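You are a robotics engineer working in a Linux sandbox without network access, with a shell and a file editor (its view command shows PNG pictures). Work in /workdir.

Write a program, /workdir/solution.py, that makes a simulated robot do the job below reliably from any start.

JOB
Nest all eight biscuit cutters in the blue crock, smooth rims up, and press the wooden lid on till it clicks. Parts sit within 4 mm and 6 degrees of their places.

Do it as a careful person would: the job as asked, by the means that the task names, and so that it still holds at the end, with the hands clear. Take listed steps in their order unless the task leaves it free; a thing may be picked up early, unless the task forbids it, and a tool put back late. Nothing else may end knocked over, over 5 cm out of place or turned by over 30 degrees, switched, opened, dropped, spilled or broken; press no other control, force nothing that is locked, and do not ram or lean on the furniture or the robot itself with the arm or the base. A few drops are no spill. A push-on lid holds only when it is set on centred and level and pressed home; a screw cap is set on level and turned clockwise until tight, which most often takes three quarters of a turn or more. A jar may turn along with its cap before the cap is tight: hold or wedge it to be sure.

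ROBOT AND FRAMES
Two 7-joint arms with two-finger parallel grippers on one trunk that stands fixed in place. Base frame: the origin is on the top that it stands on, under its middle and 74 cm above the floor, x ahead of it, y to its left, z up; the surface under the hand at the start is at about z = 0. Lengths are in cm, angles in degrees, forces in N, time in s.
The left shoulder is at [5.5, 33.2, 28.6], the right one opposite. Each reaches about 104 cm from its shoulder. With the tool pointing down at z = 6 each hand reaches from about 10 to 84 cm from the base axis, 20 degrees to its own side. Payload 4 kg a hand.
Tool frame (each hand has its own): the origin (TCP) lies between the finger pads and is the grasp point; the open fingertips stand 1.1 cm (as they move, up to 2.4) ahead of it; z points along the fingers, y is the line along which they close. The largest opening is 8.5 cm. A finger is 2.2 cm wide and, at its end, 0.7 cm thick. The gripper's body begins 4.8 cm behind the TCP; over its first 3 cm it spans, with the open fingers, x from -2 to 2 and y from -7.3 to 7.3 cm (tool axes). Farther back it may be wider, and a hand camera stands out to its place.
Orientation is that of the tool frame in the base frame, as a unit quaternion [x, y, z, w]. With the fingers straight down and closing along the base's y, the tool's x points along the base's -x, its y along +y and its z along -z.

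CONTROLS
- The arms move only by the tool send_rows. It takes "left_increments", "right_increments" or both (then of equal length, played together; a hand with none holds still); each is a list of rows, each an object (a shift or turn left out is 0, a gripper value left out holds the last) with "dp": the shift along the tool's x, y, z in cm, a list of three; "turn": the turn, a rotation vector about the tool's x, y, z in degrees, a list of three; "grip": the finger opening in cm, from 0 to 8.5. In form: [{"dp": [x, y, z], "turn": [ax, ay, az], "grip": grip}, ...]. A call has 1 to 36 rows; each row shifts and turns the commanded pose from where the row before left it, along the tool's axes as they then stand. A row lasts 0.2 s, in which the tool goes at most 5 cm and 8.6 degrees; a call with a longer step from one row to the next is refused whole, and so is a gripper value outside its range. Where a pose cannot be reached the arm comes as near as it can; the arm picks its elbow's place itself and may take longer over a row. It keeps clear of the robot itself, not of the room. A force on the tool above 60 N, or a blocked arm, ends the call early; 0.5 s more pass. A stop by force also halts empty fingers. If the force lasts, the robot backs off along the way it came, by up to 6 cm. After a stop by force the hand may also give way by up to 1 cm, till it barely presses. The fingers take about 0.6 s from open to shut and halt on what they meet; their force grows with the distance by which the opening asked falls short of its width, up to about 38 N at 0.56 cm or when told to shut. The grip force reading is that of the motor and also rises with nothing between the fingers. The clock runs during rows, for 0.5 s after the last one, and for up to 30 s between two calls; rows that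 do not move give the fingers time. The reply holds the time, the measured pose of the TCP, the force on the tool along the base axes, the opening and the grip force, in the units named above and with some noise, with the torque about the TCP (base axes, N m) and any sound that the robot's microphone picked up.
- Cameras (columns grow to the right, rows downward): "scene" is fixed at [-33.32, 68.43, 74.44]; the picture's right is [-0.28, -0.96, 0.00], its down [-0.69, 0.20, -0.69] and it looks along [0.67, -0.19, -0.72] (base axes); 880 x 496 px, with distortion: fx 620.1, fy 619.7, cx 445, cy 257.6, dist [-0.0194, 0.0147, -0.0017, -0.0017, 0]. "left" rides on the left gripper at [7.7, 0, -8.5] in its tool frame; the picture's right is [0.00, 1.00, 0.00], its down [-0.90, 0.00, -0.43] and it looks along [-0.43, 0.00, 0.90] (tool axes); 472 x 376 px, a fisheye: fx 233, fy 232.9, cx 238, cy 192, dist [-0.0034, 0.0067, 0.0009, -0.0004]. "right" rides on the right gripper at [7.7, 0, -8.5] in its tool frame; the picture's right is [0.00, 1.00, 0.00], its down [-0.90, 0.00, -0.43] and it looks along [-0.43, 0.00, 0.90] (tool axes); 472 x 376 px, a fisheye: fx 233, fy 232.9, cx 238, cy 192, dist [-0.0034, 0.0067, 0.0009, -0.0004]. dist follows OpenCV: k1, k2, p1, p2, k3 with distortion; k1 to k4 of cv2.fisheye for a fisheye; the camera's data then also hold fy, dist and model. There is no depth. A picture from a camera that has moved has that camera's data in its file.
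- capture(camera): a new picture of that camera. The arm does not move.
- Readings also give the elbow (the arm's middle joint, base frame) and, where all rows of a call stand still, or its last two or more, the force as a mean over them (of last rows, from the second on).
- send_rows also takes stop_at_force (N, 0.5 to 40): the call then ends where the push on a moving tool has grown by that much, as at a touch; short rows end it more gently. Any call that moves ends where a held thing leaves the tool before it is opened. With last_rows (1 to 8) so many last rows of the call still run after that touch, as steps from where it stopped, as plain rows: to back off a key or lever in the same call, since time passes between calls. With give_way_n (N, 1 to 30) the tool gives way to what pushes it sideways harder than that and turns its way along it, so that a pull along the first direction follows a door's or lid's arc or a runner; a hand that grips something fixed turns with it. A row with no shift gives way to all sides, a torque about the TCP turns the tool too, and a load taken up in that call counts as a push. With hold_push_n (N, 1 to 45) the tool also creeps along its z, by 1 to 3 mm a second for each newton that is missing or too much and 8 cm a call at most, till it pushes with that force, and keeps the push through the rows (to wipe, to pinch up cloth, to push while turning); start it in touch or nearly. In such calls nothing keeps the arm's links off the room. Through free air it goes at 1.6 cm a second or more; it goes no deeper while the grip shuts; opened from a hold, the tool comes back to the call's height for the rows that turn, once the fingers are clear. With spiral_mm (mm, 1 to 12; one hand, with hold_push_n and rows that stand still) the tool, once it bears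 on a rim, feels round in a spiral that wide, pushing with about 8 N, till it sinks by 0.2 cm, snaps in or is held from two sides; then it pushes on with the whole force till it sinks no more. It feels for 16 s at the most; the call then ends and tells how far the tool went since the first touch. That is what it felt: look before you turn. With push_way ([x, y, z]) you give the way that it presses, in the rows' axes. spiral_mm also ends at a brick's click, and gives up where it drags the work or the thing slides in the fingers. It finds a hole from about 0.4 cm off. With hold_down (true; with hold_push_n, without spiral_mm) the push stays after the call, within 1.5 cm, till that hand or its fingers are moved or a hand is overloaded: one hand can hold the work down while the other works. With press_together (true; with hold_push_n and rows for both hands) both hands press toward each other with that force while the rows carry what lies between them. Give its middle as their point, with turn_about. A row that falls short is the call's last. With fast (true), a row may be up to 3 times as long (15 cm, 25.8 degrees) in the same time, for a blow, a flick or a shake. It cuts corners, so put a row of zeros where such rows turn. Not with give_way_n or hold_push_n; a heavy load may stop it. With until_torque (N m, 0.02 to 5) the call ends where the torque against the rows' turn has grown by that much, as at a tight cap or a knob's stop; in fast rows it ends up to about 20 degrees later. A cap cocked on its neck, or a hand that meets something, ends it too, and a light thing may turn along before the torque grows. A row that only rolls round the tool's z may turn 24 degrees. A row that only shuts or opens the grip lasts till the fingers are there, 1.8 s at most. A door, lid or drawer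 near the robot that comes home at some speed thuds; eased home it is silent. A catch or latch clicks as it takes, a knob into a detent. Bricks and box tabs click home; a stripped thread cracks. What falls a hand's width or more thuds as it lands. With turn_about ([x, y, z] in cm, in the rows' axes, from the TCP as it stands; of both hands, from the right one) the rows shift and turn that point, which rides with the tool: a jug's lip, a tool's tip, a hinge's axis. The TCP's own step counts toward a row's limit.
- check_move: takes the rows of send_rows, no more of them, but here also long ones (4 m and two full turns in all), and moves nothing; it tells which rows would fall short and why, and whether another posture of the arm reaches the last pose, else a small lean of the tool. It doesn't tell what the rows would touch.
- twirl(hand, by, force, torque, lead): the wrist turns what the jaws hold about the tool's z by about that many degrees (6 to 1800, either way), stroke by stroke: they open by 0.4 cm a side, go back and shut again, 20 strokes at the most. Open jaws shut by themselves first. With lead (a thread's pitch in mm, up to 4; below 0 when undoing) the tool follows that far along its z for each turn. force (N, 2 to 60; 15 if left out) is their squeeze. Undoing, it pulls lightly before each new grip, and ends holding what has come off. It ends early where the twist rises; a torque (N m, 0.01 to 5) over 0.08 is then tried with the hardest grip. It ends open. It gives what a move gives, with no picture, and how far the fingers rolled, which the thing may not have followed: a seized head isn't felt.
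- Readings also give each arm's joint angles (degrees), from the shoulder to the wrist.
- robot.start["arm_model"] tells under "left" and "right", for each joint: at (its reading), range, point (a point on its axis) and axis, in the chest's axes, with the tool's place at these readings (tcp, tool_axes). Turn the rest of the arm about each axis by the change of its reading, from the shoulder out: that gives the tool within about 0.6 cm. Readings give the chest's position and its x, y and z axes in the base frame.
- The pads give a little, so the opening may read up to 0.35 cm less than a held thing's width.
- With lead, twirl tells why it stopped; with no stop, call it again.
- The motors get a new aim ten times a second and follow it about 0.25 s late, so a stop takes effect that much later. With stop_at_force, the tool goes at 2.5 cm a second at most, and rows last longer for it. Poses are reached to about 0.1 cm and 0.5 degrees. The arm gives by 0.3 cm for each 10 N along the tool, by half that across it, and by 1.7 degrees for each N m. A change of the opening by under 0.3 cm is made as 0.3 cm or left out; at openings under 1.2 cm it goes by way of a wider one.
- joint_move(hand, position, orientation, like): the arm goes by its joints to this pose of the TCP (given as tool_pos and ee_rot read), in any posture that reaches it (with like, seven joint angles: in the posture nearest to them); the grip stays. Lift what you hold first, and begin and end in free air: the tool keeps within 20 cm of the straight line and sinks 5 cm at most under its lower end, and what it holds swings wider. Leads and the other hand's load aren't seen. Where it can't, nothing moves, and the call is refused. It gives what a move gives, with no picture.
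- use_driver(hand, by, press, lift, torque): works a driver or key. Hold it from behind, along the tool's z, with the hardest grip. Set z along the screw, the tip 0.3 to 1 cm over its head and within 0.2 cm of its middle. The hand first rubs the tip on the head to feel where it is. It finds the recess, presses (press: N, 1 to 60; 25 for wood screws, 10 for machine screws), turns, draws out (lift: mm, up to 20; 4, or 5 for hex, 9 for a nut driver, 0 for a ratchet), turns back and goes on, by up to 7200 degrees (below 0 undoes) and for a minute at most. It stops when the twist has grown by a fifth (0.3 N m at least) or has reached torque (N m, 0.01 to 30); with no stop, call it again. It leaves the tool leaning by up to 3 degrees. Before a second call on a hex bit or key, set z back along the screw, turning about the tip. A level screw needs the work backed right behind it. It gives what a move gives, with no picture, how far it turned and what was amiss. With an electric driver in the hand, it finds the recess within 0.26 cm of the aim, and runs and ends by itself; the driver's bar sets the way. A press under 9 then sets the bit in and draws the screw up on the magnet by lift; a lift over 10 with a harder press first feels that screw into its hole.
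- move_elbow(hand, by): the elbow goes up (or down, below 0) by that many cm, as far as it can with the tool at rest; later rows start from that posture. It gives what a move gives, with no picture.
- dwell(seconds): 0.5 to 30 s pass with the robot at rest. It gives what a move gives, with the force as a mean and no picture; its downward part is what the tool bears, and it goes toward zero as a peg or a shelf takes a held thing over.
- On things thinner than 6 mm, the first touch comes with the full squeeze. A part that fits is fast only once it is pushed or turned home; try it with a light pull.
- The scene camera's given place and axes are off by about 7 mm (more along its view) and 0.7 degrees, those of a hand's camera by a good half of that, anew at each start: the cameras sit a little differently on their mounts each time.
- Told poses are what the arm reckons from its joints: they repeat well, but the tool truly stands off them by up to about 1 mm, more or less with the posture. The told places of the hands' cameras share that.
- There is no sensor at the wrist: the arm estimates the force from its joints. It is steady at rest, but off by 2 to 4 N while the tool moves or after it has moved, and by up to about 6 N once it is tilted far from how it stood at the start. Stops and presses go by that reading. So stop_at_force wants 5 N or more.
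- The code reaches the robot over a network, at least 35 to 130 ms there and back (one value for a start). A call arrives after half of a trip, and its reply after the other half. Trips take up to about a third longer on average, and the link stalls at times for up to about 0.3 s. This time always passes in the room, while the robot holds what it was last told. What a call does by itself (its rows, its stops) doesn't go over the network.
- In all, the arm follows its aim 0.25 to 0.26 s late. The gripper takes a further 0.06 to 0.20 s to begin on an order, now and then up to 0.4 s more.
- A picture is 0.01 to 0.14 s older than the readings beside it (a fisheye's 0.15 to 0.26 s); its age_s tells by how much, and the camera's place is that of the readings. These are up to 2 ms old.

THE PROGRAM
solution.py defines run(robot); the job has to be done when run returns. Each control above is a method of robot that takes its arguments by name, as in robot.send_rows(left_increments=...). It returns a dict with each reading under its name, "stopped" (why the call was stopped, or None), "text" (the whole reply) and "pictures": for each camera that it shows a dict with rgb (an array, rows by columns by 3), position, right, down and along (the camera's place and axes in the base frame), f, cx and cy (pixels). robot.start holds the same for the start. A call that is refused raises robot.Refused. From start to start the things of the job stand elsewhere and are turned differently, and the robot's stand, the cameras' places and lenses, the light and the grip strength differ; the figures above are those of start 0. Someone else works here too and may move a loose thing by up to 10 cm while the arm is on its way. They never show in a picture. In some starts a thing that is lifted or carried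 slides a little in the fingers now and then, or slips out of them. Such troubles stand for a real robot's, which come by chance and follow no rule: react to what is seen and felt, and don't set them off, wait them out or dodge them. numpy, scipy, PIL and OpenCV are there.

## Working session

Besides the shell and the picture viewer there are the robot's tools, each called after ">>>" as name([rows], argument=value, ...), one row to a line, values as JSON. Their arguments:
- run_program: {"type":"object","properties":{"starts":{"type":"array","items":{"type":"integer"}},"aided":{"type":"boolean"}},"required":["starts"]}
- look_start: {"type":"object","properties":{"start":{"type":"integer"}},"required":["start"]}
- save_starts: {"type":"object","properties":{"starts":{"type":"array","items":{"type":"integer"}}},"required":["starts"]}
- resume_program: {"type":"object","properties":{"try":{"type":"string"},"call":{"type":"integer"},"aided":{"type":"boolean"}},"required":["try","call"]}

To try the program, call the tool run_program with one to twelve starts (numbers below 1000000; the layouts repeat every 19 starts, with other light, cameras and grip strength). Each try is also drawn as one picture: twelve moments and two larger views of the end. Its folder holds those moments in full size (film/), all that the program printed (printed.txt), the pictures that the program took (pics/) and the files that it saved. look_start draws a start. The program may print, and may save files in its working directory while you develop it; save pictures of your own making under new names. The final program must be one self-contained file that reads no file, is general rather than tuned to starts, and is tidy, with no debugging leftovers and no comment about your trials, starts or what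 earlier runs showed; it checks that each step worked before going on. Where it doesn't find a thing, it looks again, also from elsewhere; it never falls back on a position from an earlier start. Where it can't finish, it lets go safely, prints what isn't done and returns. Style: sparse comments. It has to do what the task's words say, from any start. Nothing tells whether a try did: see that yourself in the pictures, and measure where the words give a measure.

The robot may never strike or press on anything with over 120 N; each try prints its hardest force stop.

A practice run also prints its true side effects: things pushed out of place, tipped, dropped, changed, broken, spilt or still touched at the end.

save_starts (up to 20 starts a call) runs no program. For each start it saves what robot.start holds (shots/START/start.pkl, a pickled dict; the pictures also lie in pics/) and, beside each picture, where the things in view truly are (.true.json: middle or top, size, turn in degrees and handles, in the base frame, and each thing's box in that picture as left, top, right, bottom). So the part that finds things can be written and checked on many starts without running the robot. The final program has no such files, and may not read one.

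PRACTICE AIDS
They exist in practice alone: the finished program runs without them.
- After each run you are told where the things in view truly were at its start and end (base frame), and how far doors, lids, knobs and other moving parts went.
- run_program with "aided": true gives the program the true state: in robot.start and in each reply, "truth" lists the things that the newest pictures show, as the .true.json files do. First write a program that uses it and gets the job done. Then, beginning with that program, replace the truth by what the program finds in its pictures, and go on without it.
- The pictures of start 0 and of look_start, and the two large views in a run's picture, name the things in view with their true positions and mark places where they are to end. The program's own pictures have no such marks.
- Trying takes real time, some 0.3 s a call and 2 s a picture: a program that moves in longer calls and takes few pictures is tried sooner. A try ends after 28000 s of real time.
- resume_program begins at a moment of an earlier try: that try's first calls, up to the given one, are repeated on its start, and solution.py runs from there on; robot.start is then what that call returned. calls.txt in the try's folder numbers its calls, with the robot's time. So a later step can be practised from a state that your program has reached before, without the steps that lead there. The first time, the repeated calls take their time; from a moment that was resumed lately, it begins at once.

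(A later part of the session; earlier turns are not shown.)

```bash
cd /workdir; seg(){ awk -v a=$2 -v b=$3 '$1==a{p=1} $1==b{p=0} p' runs/$1/dev.txt | cut -c1-${4:-210}; }; seg 016_start0 61 104; echo; seg 016_start3 48 60
```

```text
 61   94.9 l back_off/grip                [37.34 54.67  9.71] ph 6 [-38  25  -1 121  -6  29  43] w 0.8 F [-0.4, -0.3, -0.1]    
 62   96.3 l back_off/move                [37.31 54.77 11.06] ph 6 [-38  24  -1 120  -6  32  43] w 0.8 F [-0.6, 0.3, -0.3]    
 63   97.7 l search/grip                  [37.29 54.72 11.06] ph 6 [-38  24  -1 120  -6  32  43] w 8.51 F [-0.3, 0.3, -0.2]    
 64   99.8 l search/look_over/travel/swing/joint_move [32.33 54.67 20.03] ph 0 [-39  12   1 115   0  53  45] w 8.51 F [0.4, -1.0, 0.5]    
      see 66 [ 0.08 -0.22 -0.08 -0.12  0.06  0.16] [68.65 80.4 ] green[0.01 0.06] purple[-0.11  0.02] orange[-0.1   0.04] yellow[-0.03 -0.03] lid[-0.19 -0.  ] crock[-0.17  0.06] red[-0.02 -0.11]
      NEST teal False [-0.02 -0.09] z 5.70 s 0.50 c 0.98 true [-0.1  0.   2.8]
 67  102.9 l search/examine/look_round/travel/swing/joint_move [33.82 54.48 12.2 ] ph -10 [-32  26   0 113   8  49  34] w 8.51 F [0.4, -0.6, 0.0]    
      see 69 [ 0.08 -0.22 -0.08 -0.12  0.06  0.16] [68.65 80.4 ] orange[-0.05  0.06] crock[-0.14  0.04] yellow[-0.03  0.  ] lid[-0.16  0.1 ]
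      NEST teal False [-0.26 -0.13] z 4.82 s 0.42 c 0.92 true [-0.1  0.   2.8]
 70  109.2 l search/examine/look_round/travel/swing/joint_move [34.14 54.16 12.16] ph -10 [-45  25  -1 115 -10  47 -46] w 8.51 F [-0.7, -0.4, -0.1]    
      see 72 [ 0.08 -0.22 -0.09 -0.12  0.07  0.17] [68.65 80.4 ] orange[-0.04 -0.03] crock[-0.06  0.02] yellow[-0.07 -0.09]
      NEST teal False [-0.06 -0.91] z 4.50 s 0.35 c 0.81 true [-0.1  0.   2.8]
 73  120.5 l search/examine/look_round/travel/swing/joint_move [34.15 54.66 12.14] ph -10 [-34  18  -2 127  13  27 134] w 8.51 F [0.1, -1.0, 0.7]    
      see 75 [ 0.07 -0.22 -0.1  -0.13  0.07  0.16] [68.65 80.4 ] crock[-0.17  0.09] pink[-0.25  0.13] yellow[-0.06 -0.08]
      NEST teal True [-0.35  0.27] z 4.15 s 0.37 c 0.73 true [-0.1  0.   2.8]
 76  123.2 l pick/grip                    [34.15 54.66 12.14] ph -10 [-34  18  -2 127  13  27 134] w 7.92 F [0.1, -1.0, 0.7]    
 77  125.6 l pick/travel/swing/joint_move [23.92 55.15  9.93] ph -4 [-47  21  -2 130  10  34 100] w 7.92 F [0.5, -0.2, 0.6]    
 78  128.1 l pick/travel/swing/joint_move [15.44 52.16  9.18] ph -9 [-59  23  -1 132   7  41  67] w 7.92 F [0.9, 0.5, 0.9]    
 79  130.5 l pick/travel/swing/joint_move [ 9.65 46.91  9.8 ] ph -24 [-70  25   1 135   3  48  34] w 7.92 F [0.4, 0.5, 0.7]    
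 80  133.0 l pick/travel/swing/joint_move [ 7.04 41.01 11.77] ph -40 [-82  28   2 137   0  56   1] w 7.92 F [-0.5, 1.4, 0.5]    
      see 82 [ 0.05 -0.23 -0.12 -0.14  0.12  0.12] [68.65 80.4 ] green[-0.08 -0.13]
 83  135.9 l pick/move                    [ 7.27 43.1   7.17] ph -40 [-81  38   2 134  -1  48   1] w 7.92 F [-1.3, 0.2, 0.4]    
      see 85 [ 0.05 -0.23 -0.12 -0.14  0.12  0.12] [68.65 80.4 ] 
 86  138.9 l pick/close_in/feel_down/move [ 7.27 43.07  5.91] ph -40 [-81  40   2 134  -1  46   2] w 7.92 F [-0.5, -1.1, 0.4]    
 87  140.9 l pick/close_in/feel_down/move [ 7.29 43.08  3.69] ph -40 [-81  44   2 134  -1  42   2] w 7.92 F [-0.5, 0.3, 0.7]    
 88  142.6 l pick/close_in/grip           [ 7.28 43.07  3.7 ] ph -40 [-81  44   2 134  -1  42   2] w 6.59 F [-0.5, 0.5, 1.0]    
      see 90 [ 0.05 -0.23 -0.12 -0.14  0.12  0.12] [68.65 80.4 ] 
 91  145.4 l pick/lift/move               [ 7.29 43.09  6.74] ph -40 [-81  38   2 134  -1  47   2] w 6.59 F [-1.5, 1.8, 0.3] | green [ 0.12  0.05 -0.05] t0   
 92  146.8 l pick/lift/move               [ 7.3  43.1   9.19] ph -40 [-81  34   3 134  -1  52   2] w 6.59 F [-1.4, -0.6, 0.6] | green [ 0.07  0.05 -0.08] t0   
 93  149.7 l line_up/line_up/travel/swing/joint_move [34.06 52.76 12.28] ph -40 [-44  46   0  88 -10  86 -11] w 6.59 F [-1.0, 0.2, -0.2] | green [ 0.08  0.06 -0.49] t1   
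      see 95 [ 0.05 -0.23 -0.12 -0.14  0.12  0.12] [68.65 80.4 ] crock[-0.15 -0.04]
      HELD green raw [-0.04 -0.01 -0.37] s0.43 SLID left [ 0.09  0.04 -0.05] 1
      NEST teal False [-0.24 -0.43] z 4.47 s 0.29 c 0.72 true [-0.1  0.   2.8]
 96  152.6 l line_up/line_up/move         [34.65 54.71  9.87] ph -40 [-45  50   0  84 -10  85 -10] w 6.59 F [-0.6, 0.2, 0.5] | green [ 0.09  0.09 -0.1 ] t1   
      see 98 [ 0.05 -0.23 -0.12 -0.14  0.12  0.12] [68.65 80.4 ] crock[-0.15 -0.11]
      HELD green raw [ 0.17 -0.05 -0.1 ] s0.43  left [ 0.12  0.05 -0.08] 1
 99  155.3 l line_up/line_up/move         [34.68 54.66  8.43] ph -40 [-45  52   0  84 -10  83 -10] w 6.59 F [-0.4, 0.7, 1.0] | green [ 0.15  0.05 -0.07] t1   
100  156.5 l line_up/line_up/move         [34.71 54.69  8.01] ph -40 [-45  52   0  84 -10  83 -10] w 6.59 F [-0.3, 0.7, 0.7] | green [ 0.1   0.03 -0.06] t1   
101  158.1 l nest/feel_down/move          [34.79 54.68  7.61] ph -40 [-45  52   1  84 -10  83 -10] w 6.59 F [0.7, 0.3, 2.4] | green [ 0.11  0.05 -0.07] t1  stopped in row 5 (left hand): the force on the tool ch
>>> Trying again: green met a rim
102  159.8 l back_off/move                [34.78 54.71 10.99] ph -40 [-45  49   1  84 -10  86 -10] w 6.59 F [-1.0, 1.0, 0.8] | green [ 0.09  0.07 -0.07] t1   
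103  162.3 l set_down/travel/swing/joint_move [42.24 63.04  8.85] ph -40 [-35  65   0  52   8 103  11] w 6.59 F [1.7, -0.3, 0.1] | green [ 0.25  0.01 -0.26] t4   
      see 105 [ 0.05 -0.23 -0.12 -0.14  0.12  0.12] [68.65 80.4 ] 
106  167.5 l set_down/feel_down/move      [42.13 63.06  3.53] ph -40 [-35  69   0  52   8  98  11] w 6.59 F [0.3, 0.7, 1.4] | green [ 0.21  0.12 -0.25] t4  stopped in row 16 (left hand): the force on the tool c
107  168.5 l set_down/let_go/grip         [42.13 63.06  3.53] ph -40 [-35  69   0  52   8  98  11] w 7.49 F [0.2, 0.8, 0.6]    
108  170.7 l set_down/let_go/move         [42.16 63.07  7.04] ph -40 [-35  66   0  52   8 101  11] w 7.49 F [1.9, 0.2, -0.8]    
109  171.7 l search/grip                  [42.15 63.07  7.01] ph -40 [-35  66   0  52   8 101  12] w 8.47 F [1.3, 0.5, -0.7]    
110  174.8 l search/look_over/travel/swing/joint_move [37.1  63.07 20.08] ph 0 [-44  23   0  98   0  59  45] w 8.47 F [0.7, -0.2, 0.0]    
      see 112 [ 0.06 -0.23 -0.13 -0.15  0.11  0.13] [68.65 80.4 ] pink[-0.2   0.04] green[-0.22  0.05] purple[-0.08 -0.02] orange[-0.09 -0.  ] yellow[-0.05 -0.02] lid[-0.14 -0.03] crock[-0.16  0.04] red[-0.08 -
113  177.3 l pick/grip                    [37.12 63.07 20.04] ph -0 [-44  23   0  98   0  59  45] w 8.0 F [0.6, -0.2, 0.0]    
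114  179.3 l pick/travel/swing/joint_move [35.56 60.35  8.63] ph -0 [-43  31   0 112   0  37  21] w 8.0 F [0.8, -1.0, -0.1]    
      see 116 [ 0.05 -0.23 -0.13 -0.14  0.12  0.13] [68.65 80.4 ] crock[-0.09  0.13] yellow[-0.08 -0.02] green[-0.11  0.02]
117  182.6 l pick/move                    [42.2  62.99  7.05] ph -0 [-39  38   1 100  -1  42  18] w 8.0 F [-0.1, -0.8, -0.3]    
      see 119 [ 0.05 -0.23 -0.13 -0.14  0.12  0.13] [68.65 80.4 ] green[-0.15  0.02]
120  185.6 l pick/close_in/feel_down/move [42.15 63.    5.74] ph -0 [-39  40   1 100  -1  40  18] w 8.0 F [1.0, -1.7, -0.1]    
121  187.6 l pick/close_in/feel_down/move [42.21 63.    3.51] ph -0 [-39  42   1 101  -1  37  18] w 8.0 F [0.0, -0.7, 0.6]    
122  189.3 l pick/close_in/grip           [42.2  62.99  3.52] ph -0 [-39  42   1 101  -1  37  18] w 6.59 F [0.1, -0.8, 0.5]    
      see 124 [ 0.05 -0.23 -0.13 -0.14  0.12  0.13] [68.65 80.4 ] 
125  192.3 l pick/lift/move               [42.21 63.05  6.6 ] ph -0 [-39  39   1 100  -1  41  18] w 6.59 F [-0.3, -0.2, 0.6] | green [ 0.06  0.08 -0.02] t0   
126  193.7 l pick/lift/move               [42.24 63.02  9.07] ph -0 [-39  36   1  99  -1  45  18] w 6.59 F [0.5, -0.3, -1.1] | green [0.05 0.04 0.05] t0   
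127  196.0 l line_up/line_up/travel/swing/joint_move [28.58 51.71  9.87] ph -0 [-40  19   1 131  -1  29  18] w 6.59 F [-0.2, -1.4, 0.0] | green [0.02 0.01 0.05] t0   
      see 129 [ 0.05 -0.23 -0.12 -0.14  0.12  0.12] [68.65 80.4 ] crock[-0.11  0.02] yellow[-0.12 -0.06] lid[-0.09 -0.04]
      HELD green raw [-0.01 -0.02  0.05] s0.54  left [ 0.12 -0.03  0.03] 0
      NEST teal True [0.14 0.26] z 4.12 s 0.60 c 1.00 true [0.1 0.3 0.4]
130  199.4 l line_up/line_up/move         [35.13 54.56 10.03] ph -0 [-36  25   1 119  -1  36  15] w 6.59 F [-0.7, -1.2, 1.0] | green [ 0.08 -0.01  0.01] t0   
      see 132 [ 0.05 -0.22 -0.12 -0.12  0.12  0.11] [68.65 80.4 ] crock[-0.11  0.03] pink[-0.05 -0.02] yellow[-0.05 -0.09] lid[-0.05 -0.02]
      HELD green raw [-0.01 -0.02  0.04] s0.52  left [ 0.11 -0.01  0.02] 0
133  202.3 l line_up/line_up/move         [35.09 54.54  8.51] ph -0 [-36  27   1 120  -1  33  15] w 6.59 F [0.3, -0.3, 0.2] | green [ 0.09  0.07 -0.01] t0   
134  203.5 l line_up/line_up/move         [35.11 54.57  8.2 ] ph -0 [-36  28   1 120  -1  32  15] w 6.59 F [0.7, -0.6, 0.8] | green [ 0.1   0.   -0.02] t0   
135  205.5 l nest/feel_down/move          [35.12 54.6   6.37] ph -0 [-36  30   1 121  -1  29  15] w 6.59 F [0.8, -0.3, -0.3] | green [ 0.07  0.03 -0.05] t0   
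136  206.4 l nest/let_go/grip             [35.12 54.61  6.38] ph -0 [-36  30   1 121  -1  29  15] w 7.52 F [0.8, -0.3, -0.2]    
137  208.8 l nest/let_go/move             [35.17 54.58  9.87] ph -0 [-36  26   1 119  -1  35  15] w 7.52 F [0.9, -1.5, 0.8]    
138  210.6 l nest/move                    [28.53 51.79  9.87] ph 0 [-39  19   1 131  -1  29  19] w 7.52 F [0.7, -0.6, -0.1]    
      see 140 [ 0.05 -0.23 -0.12 -0.13  0.12  0.11] [68.65 80.4 ] purple[-0.2  -0.13] crock[-0.13  0.04] yellow[-0.13 -0.06] lid[-0.07  0.02]
      NEST green True [0.16 0.23] z 4.12 s 0.62 c 1.00 true [0.1 0.3 0.4]
141  213.5 l pick/grip                    [28.53 51.78  9.86] ph -0 [-39  20   1 131  -1  29  19] w 7.2 F [0.8, -0.5, -0.1]    
142  215.9 l pick/travel/swing/joint_move [15.69 61.36  8.65] ph -0 [-71  22   1 131  -1  27  50] w 7.2 F [0.1, 0.4, 0.5]    
      see 144 [ 0.03 -0.23 -0.1  -0.13  0.14  0.11] [68.65 80.4 ] yellow[-0.07 -0.11]
145  219.2 l pick/move                    [22.26 64.01  7.2 ] ph -0 [-61  28   2 123  -2  29  42] w 7.2 F [-0.8, -1.8, 0.6]    
      see 147 [ 0.03 -0.23 -0.1  -0.13  0.14  0.11] [68.65 80.4 ] crock[-0.03 -0.06] yellow[-0.09 -0.09]
148  222.4 l pick/close_in/feel_down/move [22.22 63.97  5.92] ph -0 [-62  30   1 124  -2  27  42] w 7.2 F [0.3, -1.2, 0.2]    
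149  224.3 l pick/close_in/feel_down/move [22.24 63.99  3.73] ph -0 [-62  33   1 124  -2  22  42] w 7.2 F [-0.1, -0.8, 0.0]    
150  226.0 l pick/close_in/grip           [22.23 64.    3.74] ph -0 [-62  33   1 124  -2  22  42] w 5.83 F [0.0, -0.6, 0.2]    
      see 152 [ 0.03 -0.23 -0.1  -0.13  0.14  0.11] [68.65 80.4 ] 
153  229.1 l pick/lift/move               [22.21 63.97  6.74] ph -0 [-62  29   2 123  -2  28  42] w 5.83 F [-0.1, -0.7, 0.7] | yellow [ 0.1  0.  -0. ] t0   
154  230.5 l pick/lift/move               [22.2  63.96  9.22] ph -0 [-61  25   2 122  -1  33  42] w 5.83 F [-0.2, -0.9, 0.1] | yellow [ 0.11 -0.   -0.02] t0   
155  232.3 l line_up/travel/swing/joint_move [27.76 59.85 10.22] ph -8 [-47  27   1 116   4  44  23] w 5.83 F [0.3, -0.9, -0.8] | yellow [ 0.13 -0.02 -0.02] t8   
156  233.8 l line_up/grip                 [27.74 59.87 10.2 ] ph -8 [-47  27   1 116   4  44  23] w 6.44 F [0.2, -0.9, -0.9] | yellow [0.02 0.34 6.54] t0   
158  236.9 l line_up/grip                 [27.74 59.87 10.2 ] ph -8 [-47  27   1 116   4  44  23] w 0.0 F [0.1, -0.8, -0.8] | yellow [0.02 0.34 6.54] t0   
>>> DROPPED yellow mid [ 28.  60.  10. 202.  -8.] -> [26.8, 59.1, 1.6] 0 from crock 9.6
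>>> Trying again: yellow slipped out of the fingers
160  238.4 l search/grip                  [27.74 59.87 10.2 ] ph -8 [-47  27   1 116   4  44  23] w 8.51 F [0.3, -0.8, -0.9]    
161  242.7 l search/look_over/travel/swing/joint_move [27.79 54.85 20.03] ph 0 [-42   8   4 120  -1  52 -44] w 8.51 F [0.2, 0.1, -0.3]    
      see 163 [ 0.02 -0.23 -0.1  -0.16  0.15  0.12] [68.9 80.4] pink[-0.21  0.12] purple[-0.13  0.05] orange[-0.06  0.08] lid[-0.19  0.14] crock[-0.21  0.11] red[-0.14 -0.09]
      NEST yellow False [0.08 1.17] z 3.80 s 0.00 c 0.00 true [-8.3  4.8 -0.6]
164  245.9 l search/examine/look_round/travel/swing/joint_move [26.67 58.77 12.12] ph -10 [-56  24   1 116  -8  48 -27] w 8.51 F [-0.3, -1.3, 0.4]    
      see 166 [ 0.02 -0.24 -0.1  -0.16  0.15  0.12] [68.9 80.4] crock[-0.05  0.1 ] red[-0.14 -0.13]
      NEST yellow False [0.17 1.08] z 3.69 s 0.00 c 0.00 true [-8.3  4.8 -0.6]
167  252.0 l search/examine/look_round/travel/swing/joint_move [26.46 59.09 12.23] ph -10 [-45  23  -2 119  13  44  49] w 8.51 F [-0.2, -1.0, -1.1]    
      see 169 [ 0.02 -0.24 -0.1  -0.16  0.15  0.12] [68.9 80.4] orange[-0.09 -0.02] crock[-0.18 -0.  ]
      NEST yellow False [-0.03  0.85] z 3.99 s 0.00 c 0.00 true [-8.3  4.8 -0.6]
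170  262.9 l search/examine/look_round/travel/swing/joint_move [26.89 59.11 12.18] ph -10 [ -56   16    3  130  -16   27 -123] w 8.51 F [0.5, -0.5, 0.1]    
      see 172 [ 0.03 -0.25 -0.1  -0.18  0.14  0.13] [68.9 80.4] orange[ 0.03 -0.04] crock[-0.22  0.09]
      NEST yellow False [-0.03  0.97] z 4.04 s 0.00 c 0.00 true [-8.3  4.8 -0.6]
      LOCATE yellow [26.69 59.05  2.  ] (array([26.71, 59.09,  1.6 ]), array([0., 0., 1.]), np.float64(0.82)) true ([26.8, 59.1, 1.6], 0)
      see 174 [ 0.04 -0.26 -0.1  -0.2   0.13  0.14] [68.9 80.4] orange[ 0.02 -0.04] crock[-0.19  0.1 ] yellow[-0.09 -0.06]
175  267.2 l pick/grip                    [26.89 59.1  12.19] ph -10 [ -56   16    3  130  -16   27 -123] w 7.12 F [0.6, -0.5, 0.0]    
176  268.8 l pick/travel/swing/joint_move [33.22 56.38  8.61] ph -0 [ -40   27    1  121   -1   32 -116] w 7.12 F [-0.6, 0.1, 0.2]    
      see 178 [ 0.04 -0.26 -0.1  -0.19  0.13  0.14] [68.9 80.4] orange[-0.05 -0.01] crock[-0.24  0.14] yellow[-0.11 -0.  ]
179  272.1 l pick/move                    [26.69 59.07  7.16] ph -0 [ -52   27    1  126   -1   27 -104] w 7.12 F [1.1, -0.5, -0.2]    
      see 181 [ 0.04 -0.26 -0.1  -0.19  0.13  0.14] [68.9 80.4] crock[-0.11  0.08] yellow[-0.11 -0.06]
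182  275.1 l pick/close_in/feel_down/move [26.67 59.07  5.89] ph -0 [ -51   29    1  127   -1   24 -104] w 7.12 F [0.0, -1.1, -0.3]    
183  277.1 l pick/close_in/feel_down/move [26.69 59.08  3.72] ph -0 [ -51   32    1  128   -2   20 -104] w 7.12 F [-0.3, -1.1, 0.4]    
184  278.7 l pick/close_in/grip           [26.7  59.08  3.74] ph -0 [ -51   32    1  128   -2   20 -104] w 5.83 F [-0.3, -1.0, 0.6]    
      see 186 [ 0.04 -0.26 -0.1  -0.19  0.13  0.14] [68.9 80.4] 
187  281.8 l pick/lift/move               [26.71 59.19  6.76] ph -0 [ -51   28    2  126   -2   26 -104] w 5.83 F [0.4, -0.2, -0.6] | yellow [-0.09  0.04  0.02] t0   
188  283.1 l pick/lift/move               [26.66 59.12  9.24] ph -0 [ -50   24    2  125   -2   31 -104] w 5.83 F [1.1, -1.1, -0.5] | yellow [-0.06 -0.    0.  ] t0   
189  284.9 l line_up/line_up/travel/swing/joint_move [31.69 58.53 10.84] ph 2 [ -41   25    3  118    0   38 -119] w 5.79 F [0.2, -0.9, -0.7] | yellow [-0.08  0.06 -0.  ] t2   
190  286.4 l line_up/line_up/travel/swing/joint_move [41.48 51.68 10.06] ph 0 [ -26   29    2  112   -1   39 -129] w 5.79 F [-0.2, -1.1, 0.6] | yellow [-0.13  0.06 -0.58] t0   
      see 192 [ 0.03 -0.26 -0.11 -0.21  0.13  0.13] [68.9 80.4] orange[0.03 0.02] crock[-0.1   0.07] lid[-0.12  0.06]
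< truncated lines 121-167 >
...0.1, -0.1, -0.3]    
      see 243 [ 0.02 -0.27 -0.11 -0.21  0.15  0.1 ] [68.9 80.4] 
244  358.3 l pick/lift/move               [ 7.02 67.13  7.05] ph 0 [-87  28   2 125  -2  28  23] w 4.24 F [-0.3, -1.3, 0.7] | red [ 0.16  0.01 -0.03] t0   
245  359.7 l pick/lift/move               [ 7.01 67.11  9.57] ph 0 [-87  24   2 123  -2  33  22] w 4.24 F [1.1, 0.5, 0.7] | red [ 0.18  0.01 -0.01] t0   
246  363.5 l line_up/line_up/travel/swing/joint_move [32.32 47.86 10.36] ph 0 [-29  20   0 130   0  31 -38] w 4.16 F [0.0, -0.7, -0.6] | red [ 0.03  0.07 -0.02] t0   
      see 248 [ 0.02 -0.27 -0.11 -0.21  0.15  0.1 ] [68.9 80.4] purple[-0.14  0.02] crock[-0.13  0.02] pink[-0.21  0.08]
      HELD red raw [-0.15 -0.    0.2 ] s0.54  left [ 0.11  0.04 -0.03] 0
      NEST orange True [0.07 0.45] z 4.03 s 0.67 c 1.00 true [0.  0.4 0.4]
249  366.8 l line_up/line_up/move         [34.98 54.71 10.55] ph -0 [-36  25   1 119  -1  36 -30] w 4.16 F [0.7, -0.3, -0.2] | red [ 0.1   0.08 -0.03] t0   
      see 251 [ 0.02 -0.27 -0.11 -0.21  0.15  0.1 ] [68.9 80.4] crock[-0.12  0.06] pink[-0.12  0.1 ]
      HELD red raw [-0.12  0.07  0.18] s0.47  left [0.12 0.07 0.  ] 0
252  369.4 l line_up/line_up/move         [34.98 54.7   9.09] ph -0 [-36  26   1 120  -1  34 -30] w 4.16 F [-0.3, 0.0, 1.0] | red [ 0.11  0.08 -0.09] t0   
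253  370.6 l line_up/line_up/move         [35.09 54.69  8.77] ph -0 [-36  27   1 120  -1  33 -30] w 4.16 F [0.1, -0.6, 0.7] | red [ 0.12  0.07 -0.01] t0   
254  372.6 l nest/feel_down/move          [35.11 54.74  6.89] ph -0 [-36  30   1 121  -1  30 -30] w 4.16 F [0.3, -0.7, -0.1] | red [0.06 0.07 0.01] t0   
255  373.6 l nest/let_go/grip             [35.11 54.74  6.89] ph -0 [-36  30   1 121  -1  30 -30] w 5.07 F [0.4, -0.6, -0.1]    
256  375.8 l nest/let_go/move             [35.05 54.76 10.41] ph 0 [-36  25   2 119  -1  36 -30] w 5.07 F [0.8, -1.0, -0.1]    
257  377.6 l nest/move                    [32.25 47.95 10.38] ph 0 [-28  19   2 130  -1  31 -37] w 5.07 F [0.3, -0.4, -0.1]    
      see 259 [ 0.02 -0.27 -0.11 -0.21  0.15  0.1 ] [68.9 80.4] purple[-0.1  0. ] crock[-0.11 -0.01] pink[-0.17  0.08]
      NEST red True [0.09 0.53] z 3.97 s 0.59 c 1.00 true [0.1 0.5 0.4]
260  380.4 l pick/grip                    [32.24 47.95 10.36] ph -0 [-28  20   2 130  -1  31 -37] w 4.81 F [0.3, -0.4, -0.2]    
261  382.6 l pick/travel/swing/joint_move [46.96 33.53  8.59] ph 0 [  0  31   1 111   0  38 -67] w 4.81 F [0.9, -1.3, -0.4]    
      see 263 [ 0.01 -0.26 -0.13 -0.2   0.18  0.11] [68.9 80.4] pink[-0.14  0.  ]
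264  385.8 l pick/move                    [49.65 40.06  7.59] ph -0 [ -9  35   1 105   0  40 -58] w 4.81 F [-0.3, -1.5, 0.6]    
      see 266 [ 0.01 -0.26 -0.13 -0.2   0.18  0.11] [68.9 80.4] pink[-0.14  0.  ]
267  388.8 l pick/close_in/feel_down/move [49.71 40.05  6.36] ph 0 [ -9  37   1 106   0  38 -58] w 4.81 F [0.1, -1.7, 0.7]    
268  391.0 l pick/close_in/feel_down/move [49.69 40.    4.14] ph -0 [ -9  39   1 107  -1  34 -58] w 4.81 F [0.3, -0.4, 0.0]    
269  392.6 l pick/close_in/grip           [49.71 39.99  4.17] ph 0 [ -9  39   1 107  -1  34 -58] w 3.4 F [0.3, -0.3, 0.4]    
      see 271 [ 0.01 -0.26 -0.13 -0.2   0.18  0.11] [68.9 80.4] 
272  395.4 l pick/lift/move               [49.62 39.97  7.17] ph 0 [ -8  36   1 106  -1  39 -58] w 3.4 F [0.0, 0.2, 0.5] | pink [ 0.06  0.07 -0.  ] t0   
273  396.8 l pick/lift/move               [49.65 39.97  9.64] ph 0 [ -8  33   1 104  -1  42 -58] w 3.4 F [1.5, -0.9, 0.2] | pink [ 0.05  0.04 -0.03] t0   
274  397.8 l line_up/travel/swing/joint_move [49.62 39.97 10.6 ] ph -1 [-10  32   0 103  -2  45 -56] w 3.4 F [1.6, -0.7, -0.1] | pink [ 0.03  0.1  -0.07] t1   
275  398.8 l line_up/grip                 [49.61 39.97 10.6 ] ph -1 [-10  32   0 103  -2  45 -56] w 4.01 F [1.6, -0.8, -0.1] | pink [0.17 0.11 6.43] t0   
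277  401.5 l line_up/grip                 [49.61 39.97 10.59] ph -1 [-10  32   0 103  -2  45 -56] w 0.0 F [1.7, -0.7, 0.0] | pink [0.17 0.11 6.42] t0   
>>> DROPPED pink lift [ 50.  40.  11. 248.  -1.] -> [49.7, 39.9, 1.6] 0 from crock 20.6
>>> Trying again: pink slipped out of the fingers
279  403.2 l search/grip                  [49.61 39.97 10.58] ph -1 [-10  32   0 103  -2  45 -56] w 8.51 F [1.6, -0.7, 0.0]    
280  405.8 l search/look_over/travel/swing/joint_move [49.6  34.98 19.98] ph -0 [ -2  23   1  98  -1  59 -89] w 8.51 F [0.5, 0.0, -0.2]    
      see 282 [ 0.01 -0.26 -0.12 -0.2   0.18  0.11] [68.9 80.4] purple[-0.13  0.  ] lid[-0.17  0.  ]
283  409.4 l search/examine/look_round/travel/swing/joint_move [49.77 39.78 12.16] ph -10 [-15  32   1 101 -14  50 -65] w 8.51 F [0.1, -0.2, 0.6]    
      see 285 [ 0.01 -0.26 -0.12 -0.2   0.18  0.11] [68.9 80.4] 
286  415.7 l search/examine/look_round/travel/swing/joint_move [49.53 40.05 12.21] ph -10 [-7 36  0 93  4 60 19] w 8.51 F [0.6, -1.2, 0.8]    
      see 288 [ 0.01 -0.26 -0.12 -0.2   0.18  0.11] [68.9 80.4] lid[-0.13  0.05]
289  422.6 l search/examine/look_round/travel/swing/joint_move [49.89 40.17 12.22] ph -10 [ -4  28  -1 109  14  38 113] w 8.51 F [0.3, 0.1, 0.1]    
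      see 291 [ 0.01 -0.26 -0.12 -0.2   0.18  0.11] [68.9 80.4] crock[-0.19  0.08] lid[-0.1   0.08]
      NEST pink False [-0.19  0.36] z 0.56 s 0.15 c 0.50 true [ 14.6 -14.4  -0.6]
      LOCATE pink [49.75 40.    2.  ] (array([49.56, 39.99,  1.6 ]), array([0., 0., 1.]), np.float64(0.73)) true ([49.7, 39.9, 1.6], 0)
      see 293 [ 0.01 -0.26 -0.12 -0.2   0.18  0.11] [68.9 80.4] crock[-0.16  0.14] pink[-0.15  0.07] lid[-0.08  0.14]
294  426.7 l pick/grip                    [49.88 40.18 12.19] ph -10 [ -4  28  -1 109  14  38 113] w 4.71 F [0.2, -0.1, 0.0]    
295  428.6 l pick/travel/swing/joint_move [53.05 46.07  8.57] ph -0 [-16  39  -1  95   1  46 135] w 4.71 F [-0.3, -1.0, -0.3]    
      see 297 [ 0.01 -0.26 -0.12 -0.2   0.18  0.11] [68.9 80.4] crock[-0.14  0.11] pink[-0.16  0.04]
298  431.8 l pick/move                    [49.55 39.92  7.65] ph 0 [-10  35  -1 106   1  39 128] w 4.71 F [0.9, -0.6, 0.7]    
      see 300 [ 0.01 -0.26 -0.12 -0.2   0.18  0.11] [68.9 80.4] pink[-0.18  0.06] lid[-0.13  0.09]
301  434.7 l pick/close_in/feel_down/move [49.49 39.96  6.33] ph 0 [-10  37  -1 106   1  37 128] w 4.71 F [1.4, -0.1, 0.5]    
302  436.7 l pick/close_in/feel_down/move [49.58 39.97  4.08] ph 0 [-10  39  -2 107   2  34 128] w 4.71 F [0.9, 0.6, 0.8]    
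303  438.2 l pick/close_in/grip           [49.6  39.97  4.11] ph 0 [-10  39  -2 107   2  34 128] w 3.44 F [0.9, 0.6, 0.9]    
      see 305 [ 0.01 -0.26 -0.12 -0.2   0.18  0.11] [68.9 80.4] 
306  440.9 l pick/lift/move               [49.59 39.93  7.14] ph 0 [-10  36   0 106   0  39 129] w 3.44 F [0.5, 0.4, -0.2] | pink [-0.04 -0.03  0.03] t0   
307  442.4 l pick/lift/move               [49.62 39.91  9.66] ph 0 [-10  33  -1 104   0  43 129] w 3.44 F [0.7, -0.9, 0.0] | pink [-0.   -0.13  0.05] t0   
308  444.7 l line_up/line_up/travel/swing/joint_move [36.75 61.2  10.48] ph 0 [-42  30   1 109  -1  41 148] w 3.44 F [0.1, 0.0, -0.7] | pink [-0.07 -0.04 -0.03] t0   
      see 310 [ 0.   -0.27 -0.13 -0.21  0.19  0.11] [68.9 80.4] crock[-0.14  0.12]
      HELD pink raw [ 0.03  0.01 -0.03] s0.52  left [-0.08 -0.03 -0.03] 0
      NEST red True [0.15 0.4 ] z 4.00 s 0.66 c 1.00 true [0.1 0.5 0.4]
311  447.8 l line_up/line_up/move         [35.09 54.81 10.57] ph 0 [-37  25   0 119   0  37 142] w 3.44 F [1.1, -0.4, 0.9] | pink [-0.05 -0.02 -0.04] t0   
      see 313 [ 0.   -0.27 -0.13 -0.21  0.19  0.11] [68.9 80.4] crock[-0.14  0.04]
      HELD pink raw [ 0.02  0.   -0.03] s0.48  left [-0.06 -0.01 -0.03] 0
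314  450.4 l line_up/line_up/move         [35.14 54.86  9.21] ph 0 [-37  27   0 119   0  34 142] w 3.44 F [1.1, 0.9, 0.6] | pink [-0.01 -0.08 -0.  ] t0   
315  451.6 l line_up/line_up/move         [35.08 54.8   8.8 ] ph 0 [-37  27   0 120   0  33 142] w 3.44 F [1.1, 0.9, 0.8] | pink [-0.06 -0.02 -0.01] t0   
316  453.6 l nest/feel_down/move          [35.09 54.78  7.  ] ph 0 [-37  30   0 121   0  30 142] w 3.44 F [0.3, 0.2, -0.3] | pink [-0.1  -0.1  -0.01] t0   
317  454.6 l nest/let_go/grip             [35.08 54.77  6.99] ph 0 [-37  30   0 121   0  30 142] w 4.24 F [0.4, 0.1, -0.3]    
318  456.8 l nest/let_go/move             [35.09 54.76 10.5 ] ph 0 [-38  25  -1 119   0  36 142] w 4.24 F [0.6, 0.0, -0.3]    
319  458.5 l nest/move                    [36.79 61.17 10.46] ph 0 [-43  30  -1 109   0  41 147] w 4.24 F [0.2, -0.3, -0.3]    
      see 321 [ 0.   -0.27 -0.13 -0.21  0.19  0.11] [68.9 80.4] crock[-0.12  0.1 ]
      NEST pink True [0.07 0.34] z 4.10 s 0.78 c 1.00 true [0.1 0.4 0.4]
322  461.3 l pick/grip                    [36.8  61.17 10.47] ph 0 [-43  30  -1 109   1  41 147] w 3.91 F [0.1, -0.3, -0.2]    
323  469.0 l pick/travel/swing/joint_move [22.35 34.55 11.39] ph -30 [ 11  25  -1 131  12  54   9] w 3.91 F [2.3, -1.2, 0.7]    
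      see 325 [ 0.   -0.27 -0.12 -0.22  0.18  0.12] [68.9 80.4] purple[-0.13  0.11]
326  471.9 l pick/move                    [25.72 32.65  7.79] ph -30 [ 13  33  -1 126  11  51   7] w 3.91 F [1.0, -0.2, -0.2]    
      see 328 [ 0.   -0.27 -0.12 -0.22  0.18  0.12] [68.9 80.4] purple[-0.15  0.13]
329  474.9 l pick/close_in/feel_down/move [25.74 32.68  6.5 ] ph -30 [ 13  35  -1 126  12  48   6] w 3.91 F [1.8, -0.2, 0.8]    
330  476.9 l pick/close_in/feel_down/move [25.76 32.73  4.32] ph -30 [ 13  38   0 127  12  44   6] w 3.91 F [2.3, -0.4, -0.1]    
331  478.1 l pick/close_in/grip           [25.76 32.72  4.33] ph -30 [ 13  38   0 127  12  44   6] w 2.56 F [2.5, -0.3, 0.2]    
      see 333 [ 0.   -0.27 -0.12 -0.22  0.18  0.12] [68.9 80.4] 
334  480.8 l pick/lift/move               [25.74 32.66  7.37] ph -30 [ 13  34  -1 126  11  50   7] w 2.56 F [2.2, 0.5, -0.8] | purple [ 0.16  0.02 -0.04] t0   
335  482.2 l pick/lift/move               [25.73 32.68  9.87] ph -30 [ 13  30  -1 125  11  54   8] w 2.56 F [1.7, -1.2, -0.1] | purple [ 0.17  0.03 -0.05] t0   
336  484.6 l line_up/line_up/travel/swing/joint_move [32.09 56.07 11.9 ] ph -30 [-21  34   0 109  27  60  34] w 2.56 F [2.1, -1.0, -0.5] | purple [ 0.1   0.04 -0.09] t0   
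      see 338 [ 0.   -0.27 -0.12 -0.21  0.18  0.12] [68.9 80.4] crock[-0.08  0.1 ]
      HELD purple raw [ 0.01 -0.    0.01] s0.47  left [ 0.06  0.   -0.08] 0
      NEST pink True [0.01 0.42] z 4.08 s 0.78 c 1.00 true [0.1 0.4 0.4]
339  487.3 l line_up/line_up/move         [35.65 54.39 10.84] ph -30 [-18  37   0 104  25  63  32] w 2.56 F [1.1, 0.5, 0.1] | purple [ 0.15  0.04 -0.07] t0   
      see 341 [ 0.   -0.27 -0.12 -0.21  0.18  0.12] [68.9 80.4] crock[-0.13  0.13]
      HELD purple raw [ 0.01 -0.01  0.  ] s0.48  left [ 0.17 -0.05 -0.05] 0
342  489.8 l line_up/line_up/move         [35.61 54.47  9.34] ph -30 [-18  39   0 104  25  61  31] w 2.56 F [1.7, -0.1, -0.2] | purple [ 0.1   0.05 -0.04] t0   
343  491.0 l line_up/line_up/move         [35.6  54.46  8.99] ph -30 [-18  39   0 104  26  60  30] w 2.56 F [0.9, -0.5, -0.8] | purple [ 0.15 -0.02 -0.13] t0   
344  493.0 l nest/feel_down/move          [35.67 54.44  7.28] ph -30 [-18  41   0 105  26  58  29] w 2.56 F [0.3, -1.0, -0.3] | purple [ 0.13  0.   -0.02] t0   
345  494.0 l nest/let_go/grip             [35.68 54.43  7.27] ph -30 [-18  41   0 105  26  58  29] w 3.48 F [0.3, -1.0, -0.2]    
346  496.2 l nest/let_go/move             [35.63 54.37 10.78] ph -30 [-18  37   0 104  25  63  32] w 3.48 F [1.5, -0.3, 0.1]    
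347  497.7 l nest/move                    [32.15 56.03 11.85] ph -30 [-21  34   1 109  26  60  34] w 3.48 F [1.9, 0.0, 0.1]    
      see 349 [ 0.   -0.27 -0.12 -0.21  0.18  0.12] [68.9 80.4] crock[-0.13  0.12]
      NEST purple True [0.14 0.32] z 4.23 s 0.71 c 1.00 true [0.2 0.4 0.4]
350  500.4 l pick/grip                    [32.16 56.03 11.84] ph -30 [-21  34   1 109  26  60  34] w 3.76 F [1.9, 0.1, 0.2]    
351  503.2 l pick/travel/swing/joint_move [33.04 36.89  7.61] ph -0 [ -8  22   0 136   1  22  38] w 3.76 F [-0.2, -0.2, 0.7]    
      see 353 [ 0.01 -0.27 -0.12 -0.21  0.18  0.11] [68.9 80.4] lid[-0.1   0.07]
354  506.3 l pick/move                    [39.09 33.36  7.65] ph -0 [  0  26   0 126   0  28  31] w 3.76 F [-0.2, -0.3, -0.4]    
      see 356 [ 0.01 -0.27 -0.12 -0.21  0.18  0.11] [68.9 80.4] lid[-0.08  0.06]
357  508.9 l pick/close_in/feel_down/move [39.05 33.4   6.72] ph -0 [  0  27   0 126   0  26  31] w 3.76 F [0.6, -1.3, -0.2]    
358  511.1 l pick/close_in/feel_down/move [39.14 33.35  4.12] ph -0 [  0  32   0 128   0  21  31] w 3.76 F [0.9, -0.3, 0.3]    
359  512.3 l pick/close_in/grip           [39.14 33.36  4.13] ph 0 [ -1  31   0 128   0  20  31] w 2.43 F [1.4, -0.6, 0.3]    
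      see 361 [ 0.01 -0.27 -0.12 -0.21  0.18  0.11] [68.9 80.4] 
362  515.0 l pick/lift/move               [39.22 33.32  7.18] ph 0 [ -1  27   0 126   0  26  31] w 2.43 F [-0.2, -0.2, 0.3] | lid [ 0.11 -0.01 -0.05] t0   
363  516.3 l pick/lift/move               [39.21 33.34  9.66] ph 0 [ -1  23   0 125   0  32  30] w 2.43 F [0.3, 0.1, -0.9] | lid [0.13 0.   0.03] t0   
364  519.5 l line_up/line_up/travel/swing/joint_move [28.93 57.93 11.21] ph -0 [-47  22   0 123   0  36  78] w 2.43 F [1.2, 0.2, 0.1] | lid [ 0.08 -0.1  -0.02] t0   
      see 366 [ 0.01 -0.27 -0.12 -0.21  0.18  0.11] [68.9 80.4] crock[-0.11  0.05]
      HELD lid raw [-0.01 -0.    0.04] s0.50  left [ 0.11 -0.05 -0.02] 0
367  522.6 l line_up/line_up/move         [35.07 54.33 10.66] ph -0 [-36  24   0 119   0  36  66] w 2.43 F [0.3, 0.8, 0.5] | lid [0.09 0.01 0.03] t0   
      see 369 [ 0.01 -0.27 -0.12 -0.21  0.18  0.11] [68.9 80.4] 
      HELD lid raw [-0.01  0.    0.03] s0.58  left [ 0.07 -0.07  0.04] 0
370  525.0 l line_up/line_up/move         [34.95 54.3   9.15] ph -0 [-36  26   0 120   0  34  66] w 2.43 F [-0.1, -0.3, 1.3] | lid [ 0.09 -0.03  0.02] t0   
371  526.2 l line_up/line_up/move         [35.1  54.39  8.84] ph -0 [-36  27   0 120   0  33  66] w 2.43 F [0.3, 0.4, 1.2] | lid [ 0.13 -0.06  0.01] t0   
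372  528.2 l close/feel_down/move         [35.08 54.36  7.88] ph 0 [-37  28   0 121   0  31  66] w 2.43 F [0.1, -0.4, 1.9] | lid [ 0.04 -0.04  0.05] t0  stopped in row 7 (left hand): the force on the tool chang
      see 374 [ 0.01 -0.27 -0.12 -0.21  0.18  0.11] [68.9 80.4] 
      HELD lid raw [ 0.01 -0.    0.02] s0.56  left [ 0.04 -0.04  0.05] 0
375  531.1 l close                        [35.05 54.36  7.75] ph 0 [-37  28   0 121   0  31  66] w 2.43 F [-3.7, -3.2, 18.0] | lid [ 0.07 -0.06  0.02] t0 snap  
376  532.9 l close/let_go/grip            [35.04 54.35  7.75] ph 0 [-37  28   0 121   0  31  66] w 3.33 F [0.5, -0.4, 0.9]    
377  535.5 l close/let_go/move            [35.16 54.36 12.49] ph -0 [-37  22   0 118   0  40  66] w 3.33 F [0.5, -0.5, 0.2]    
378  537.5 l finish/look_over/travel/swing/joint_move [29.98 54.31 16.01] ph 0 [-41  14   1 122   0  44  46] w 3.33 F [0.5, -1.5, 1.2]    
      see 380 [ 0.01 -0.27 -0.12 -0.21  0.18  0.11] [68.9 80.4] 
>>> All eight cutters are nested and the lid has clicked home.
```

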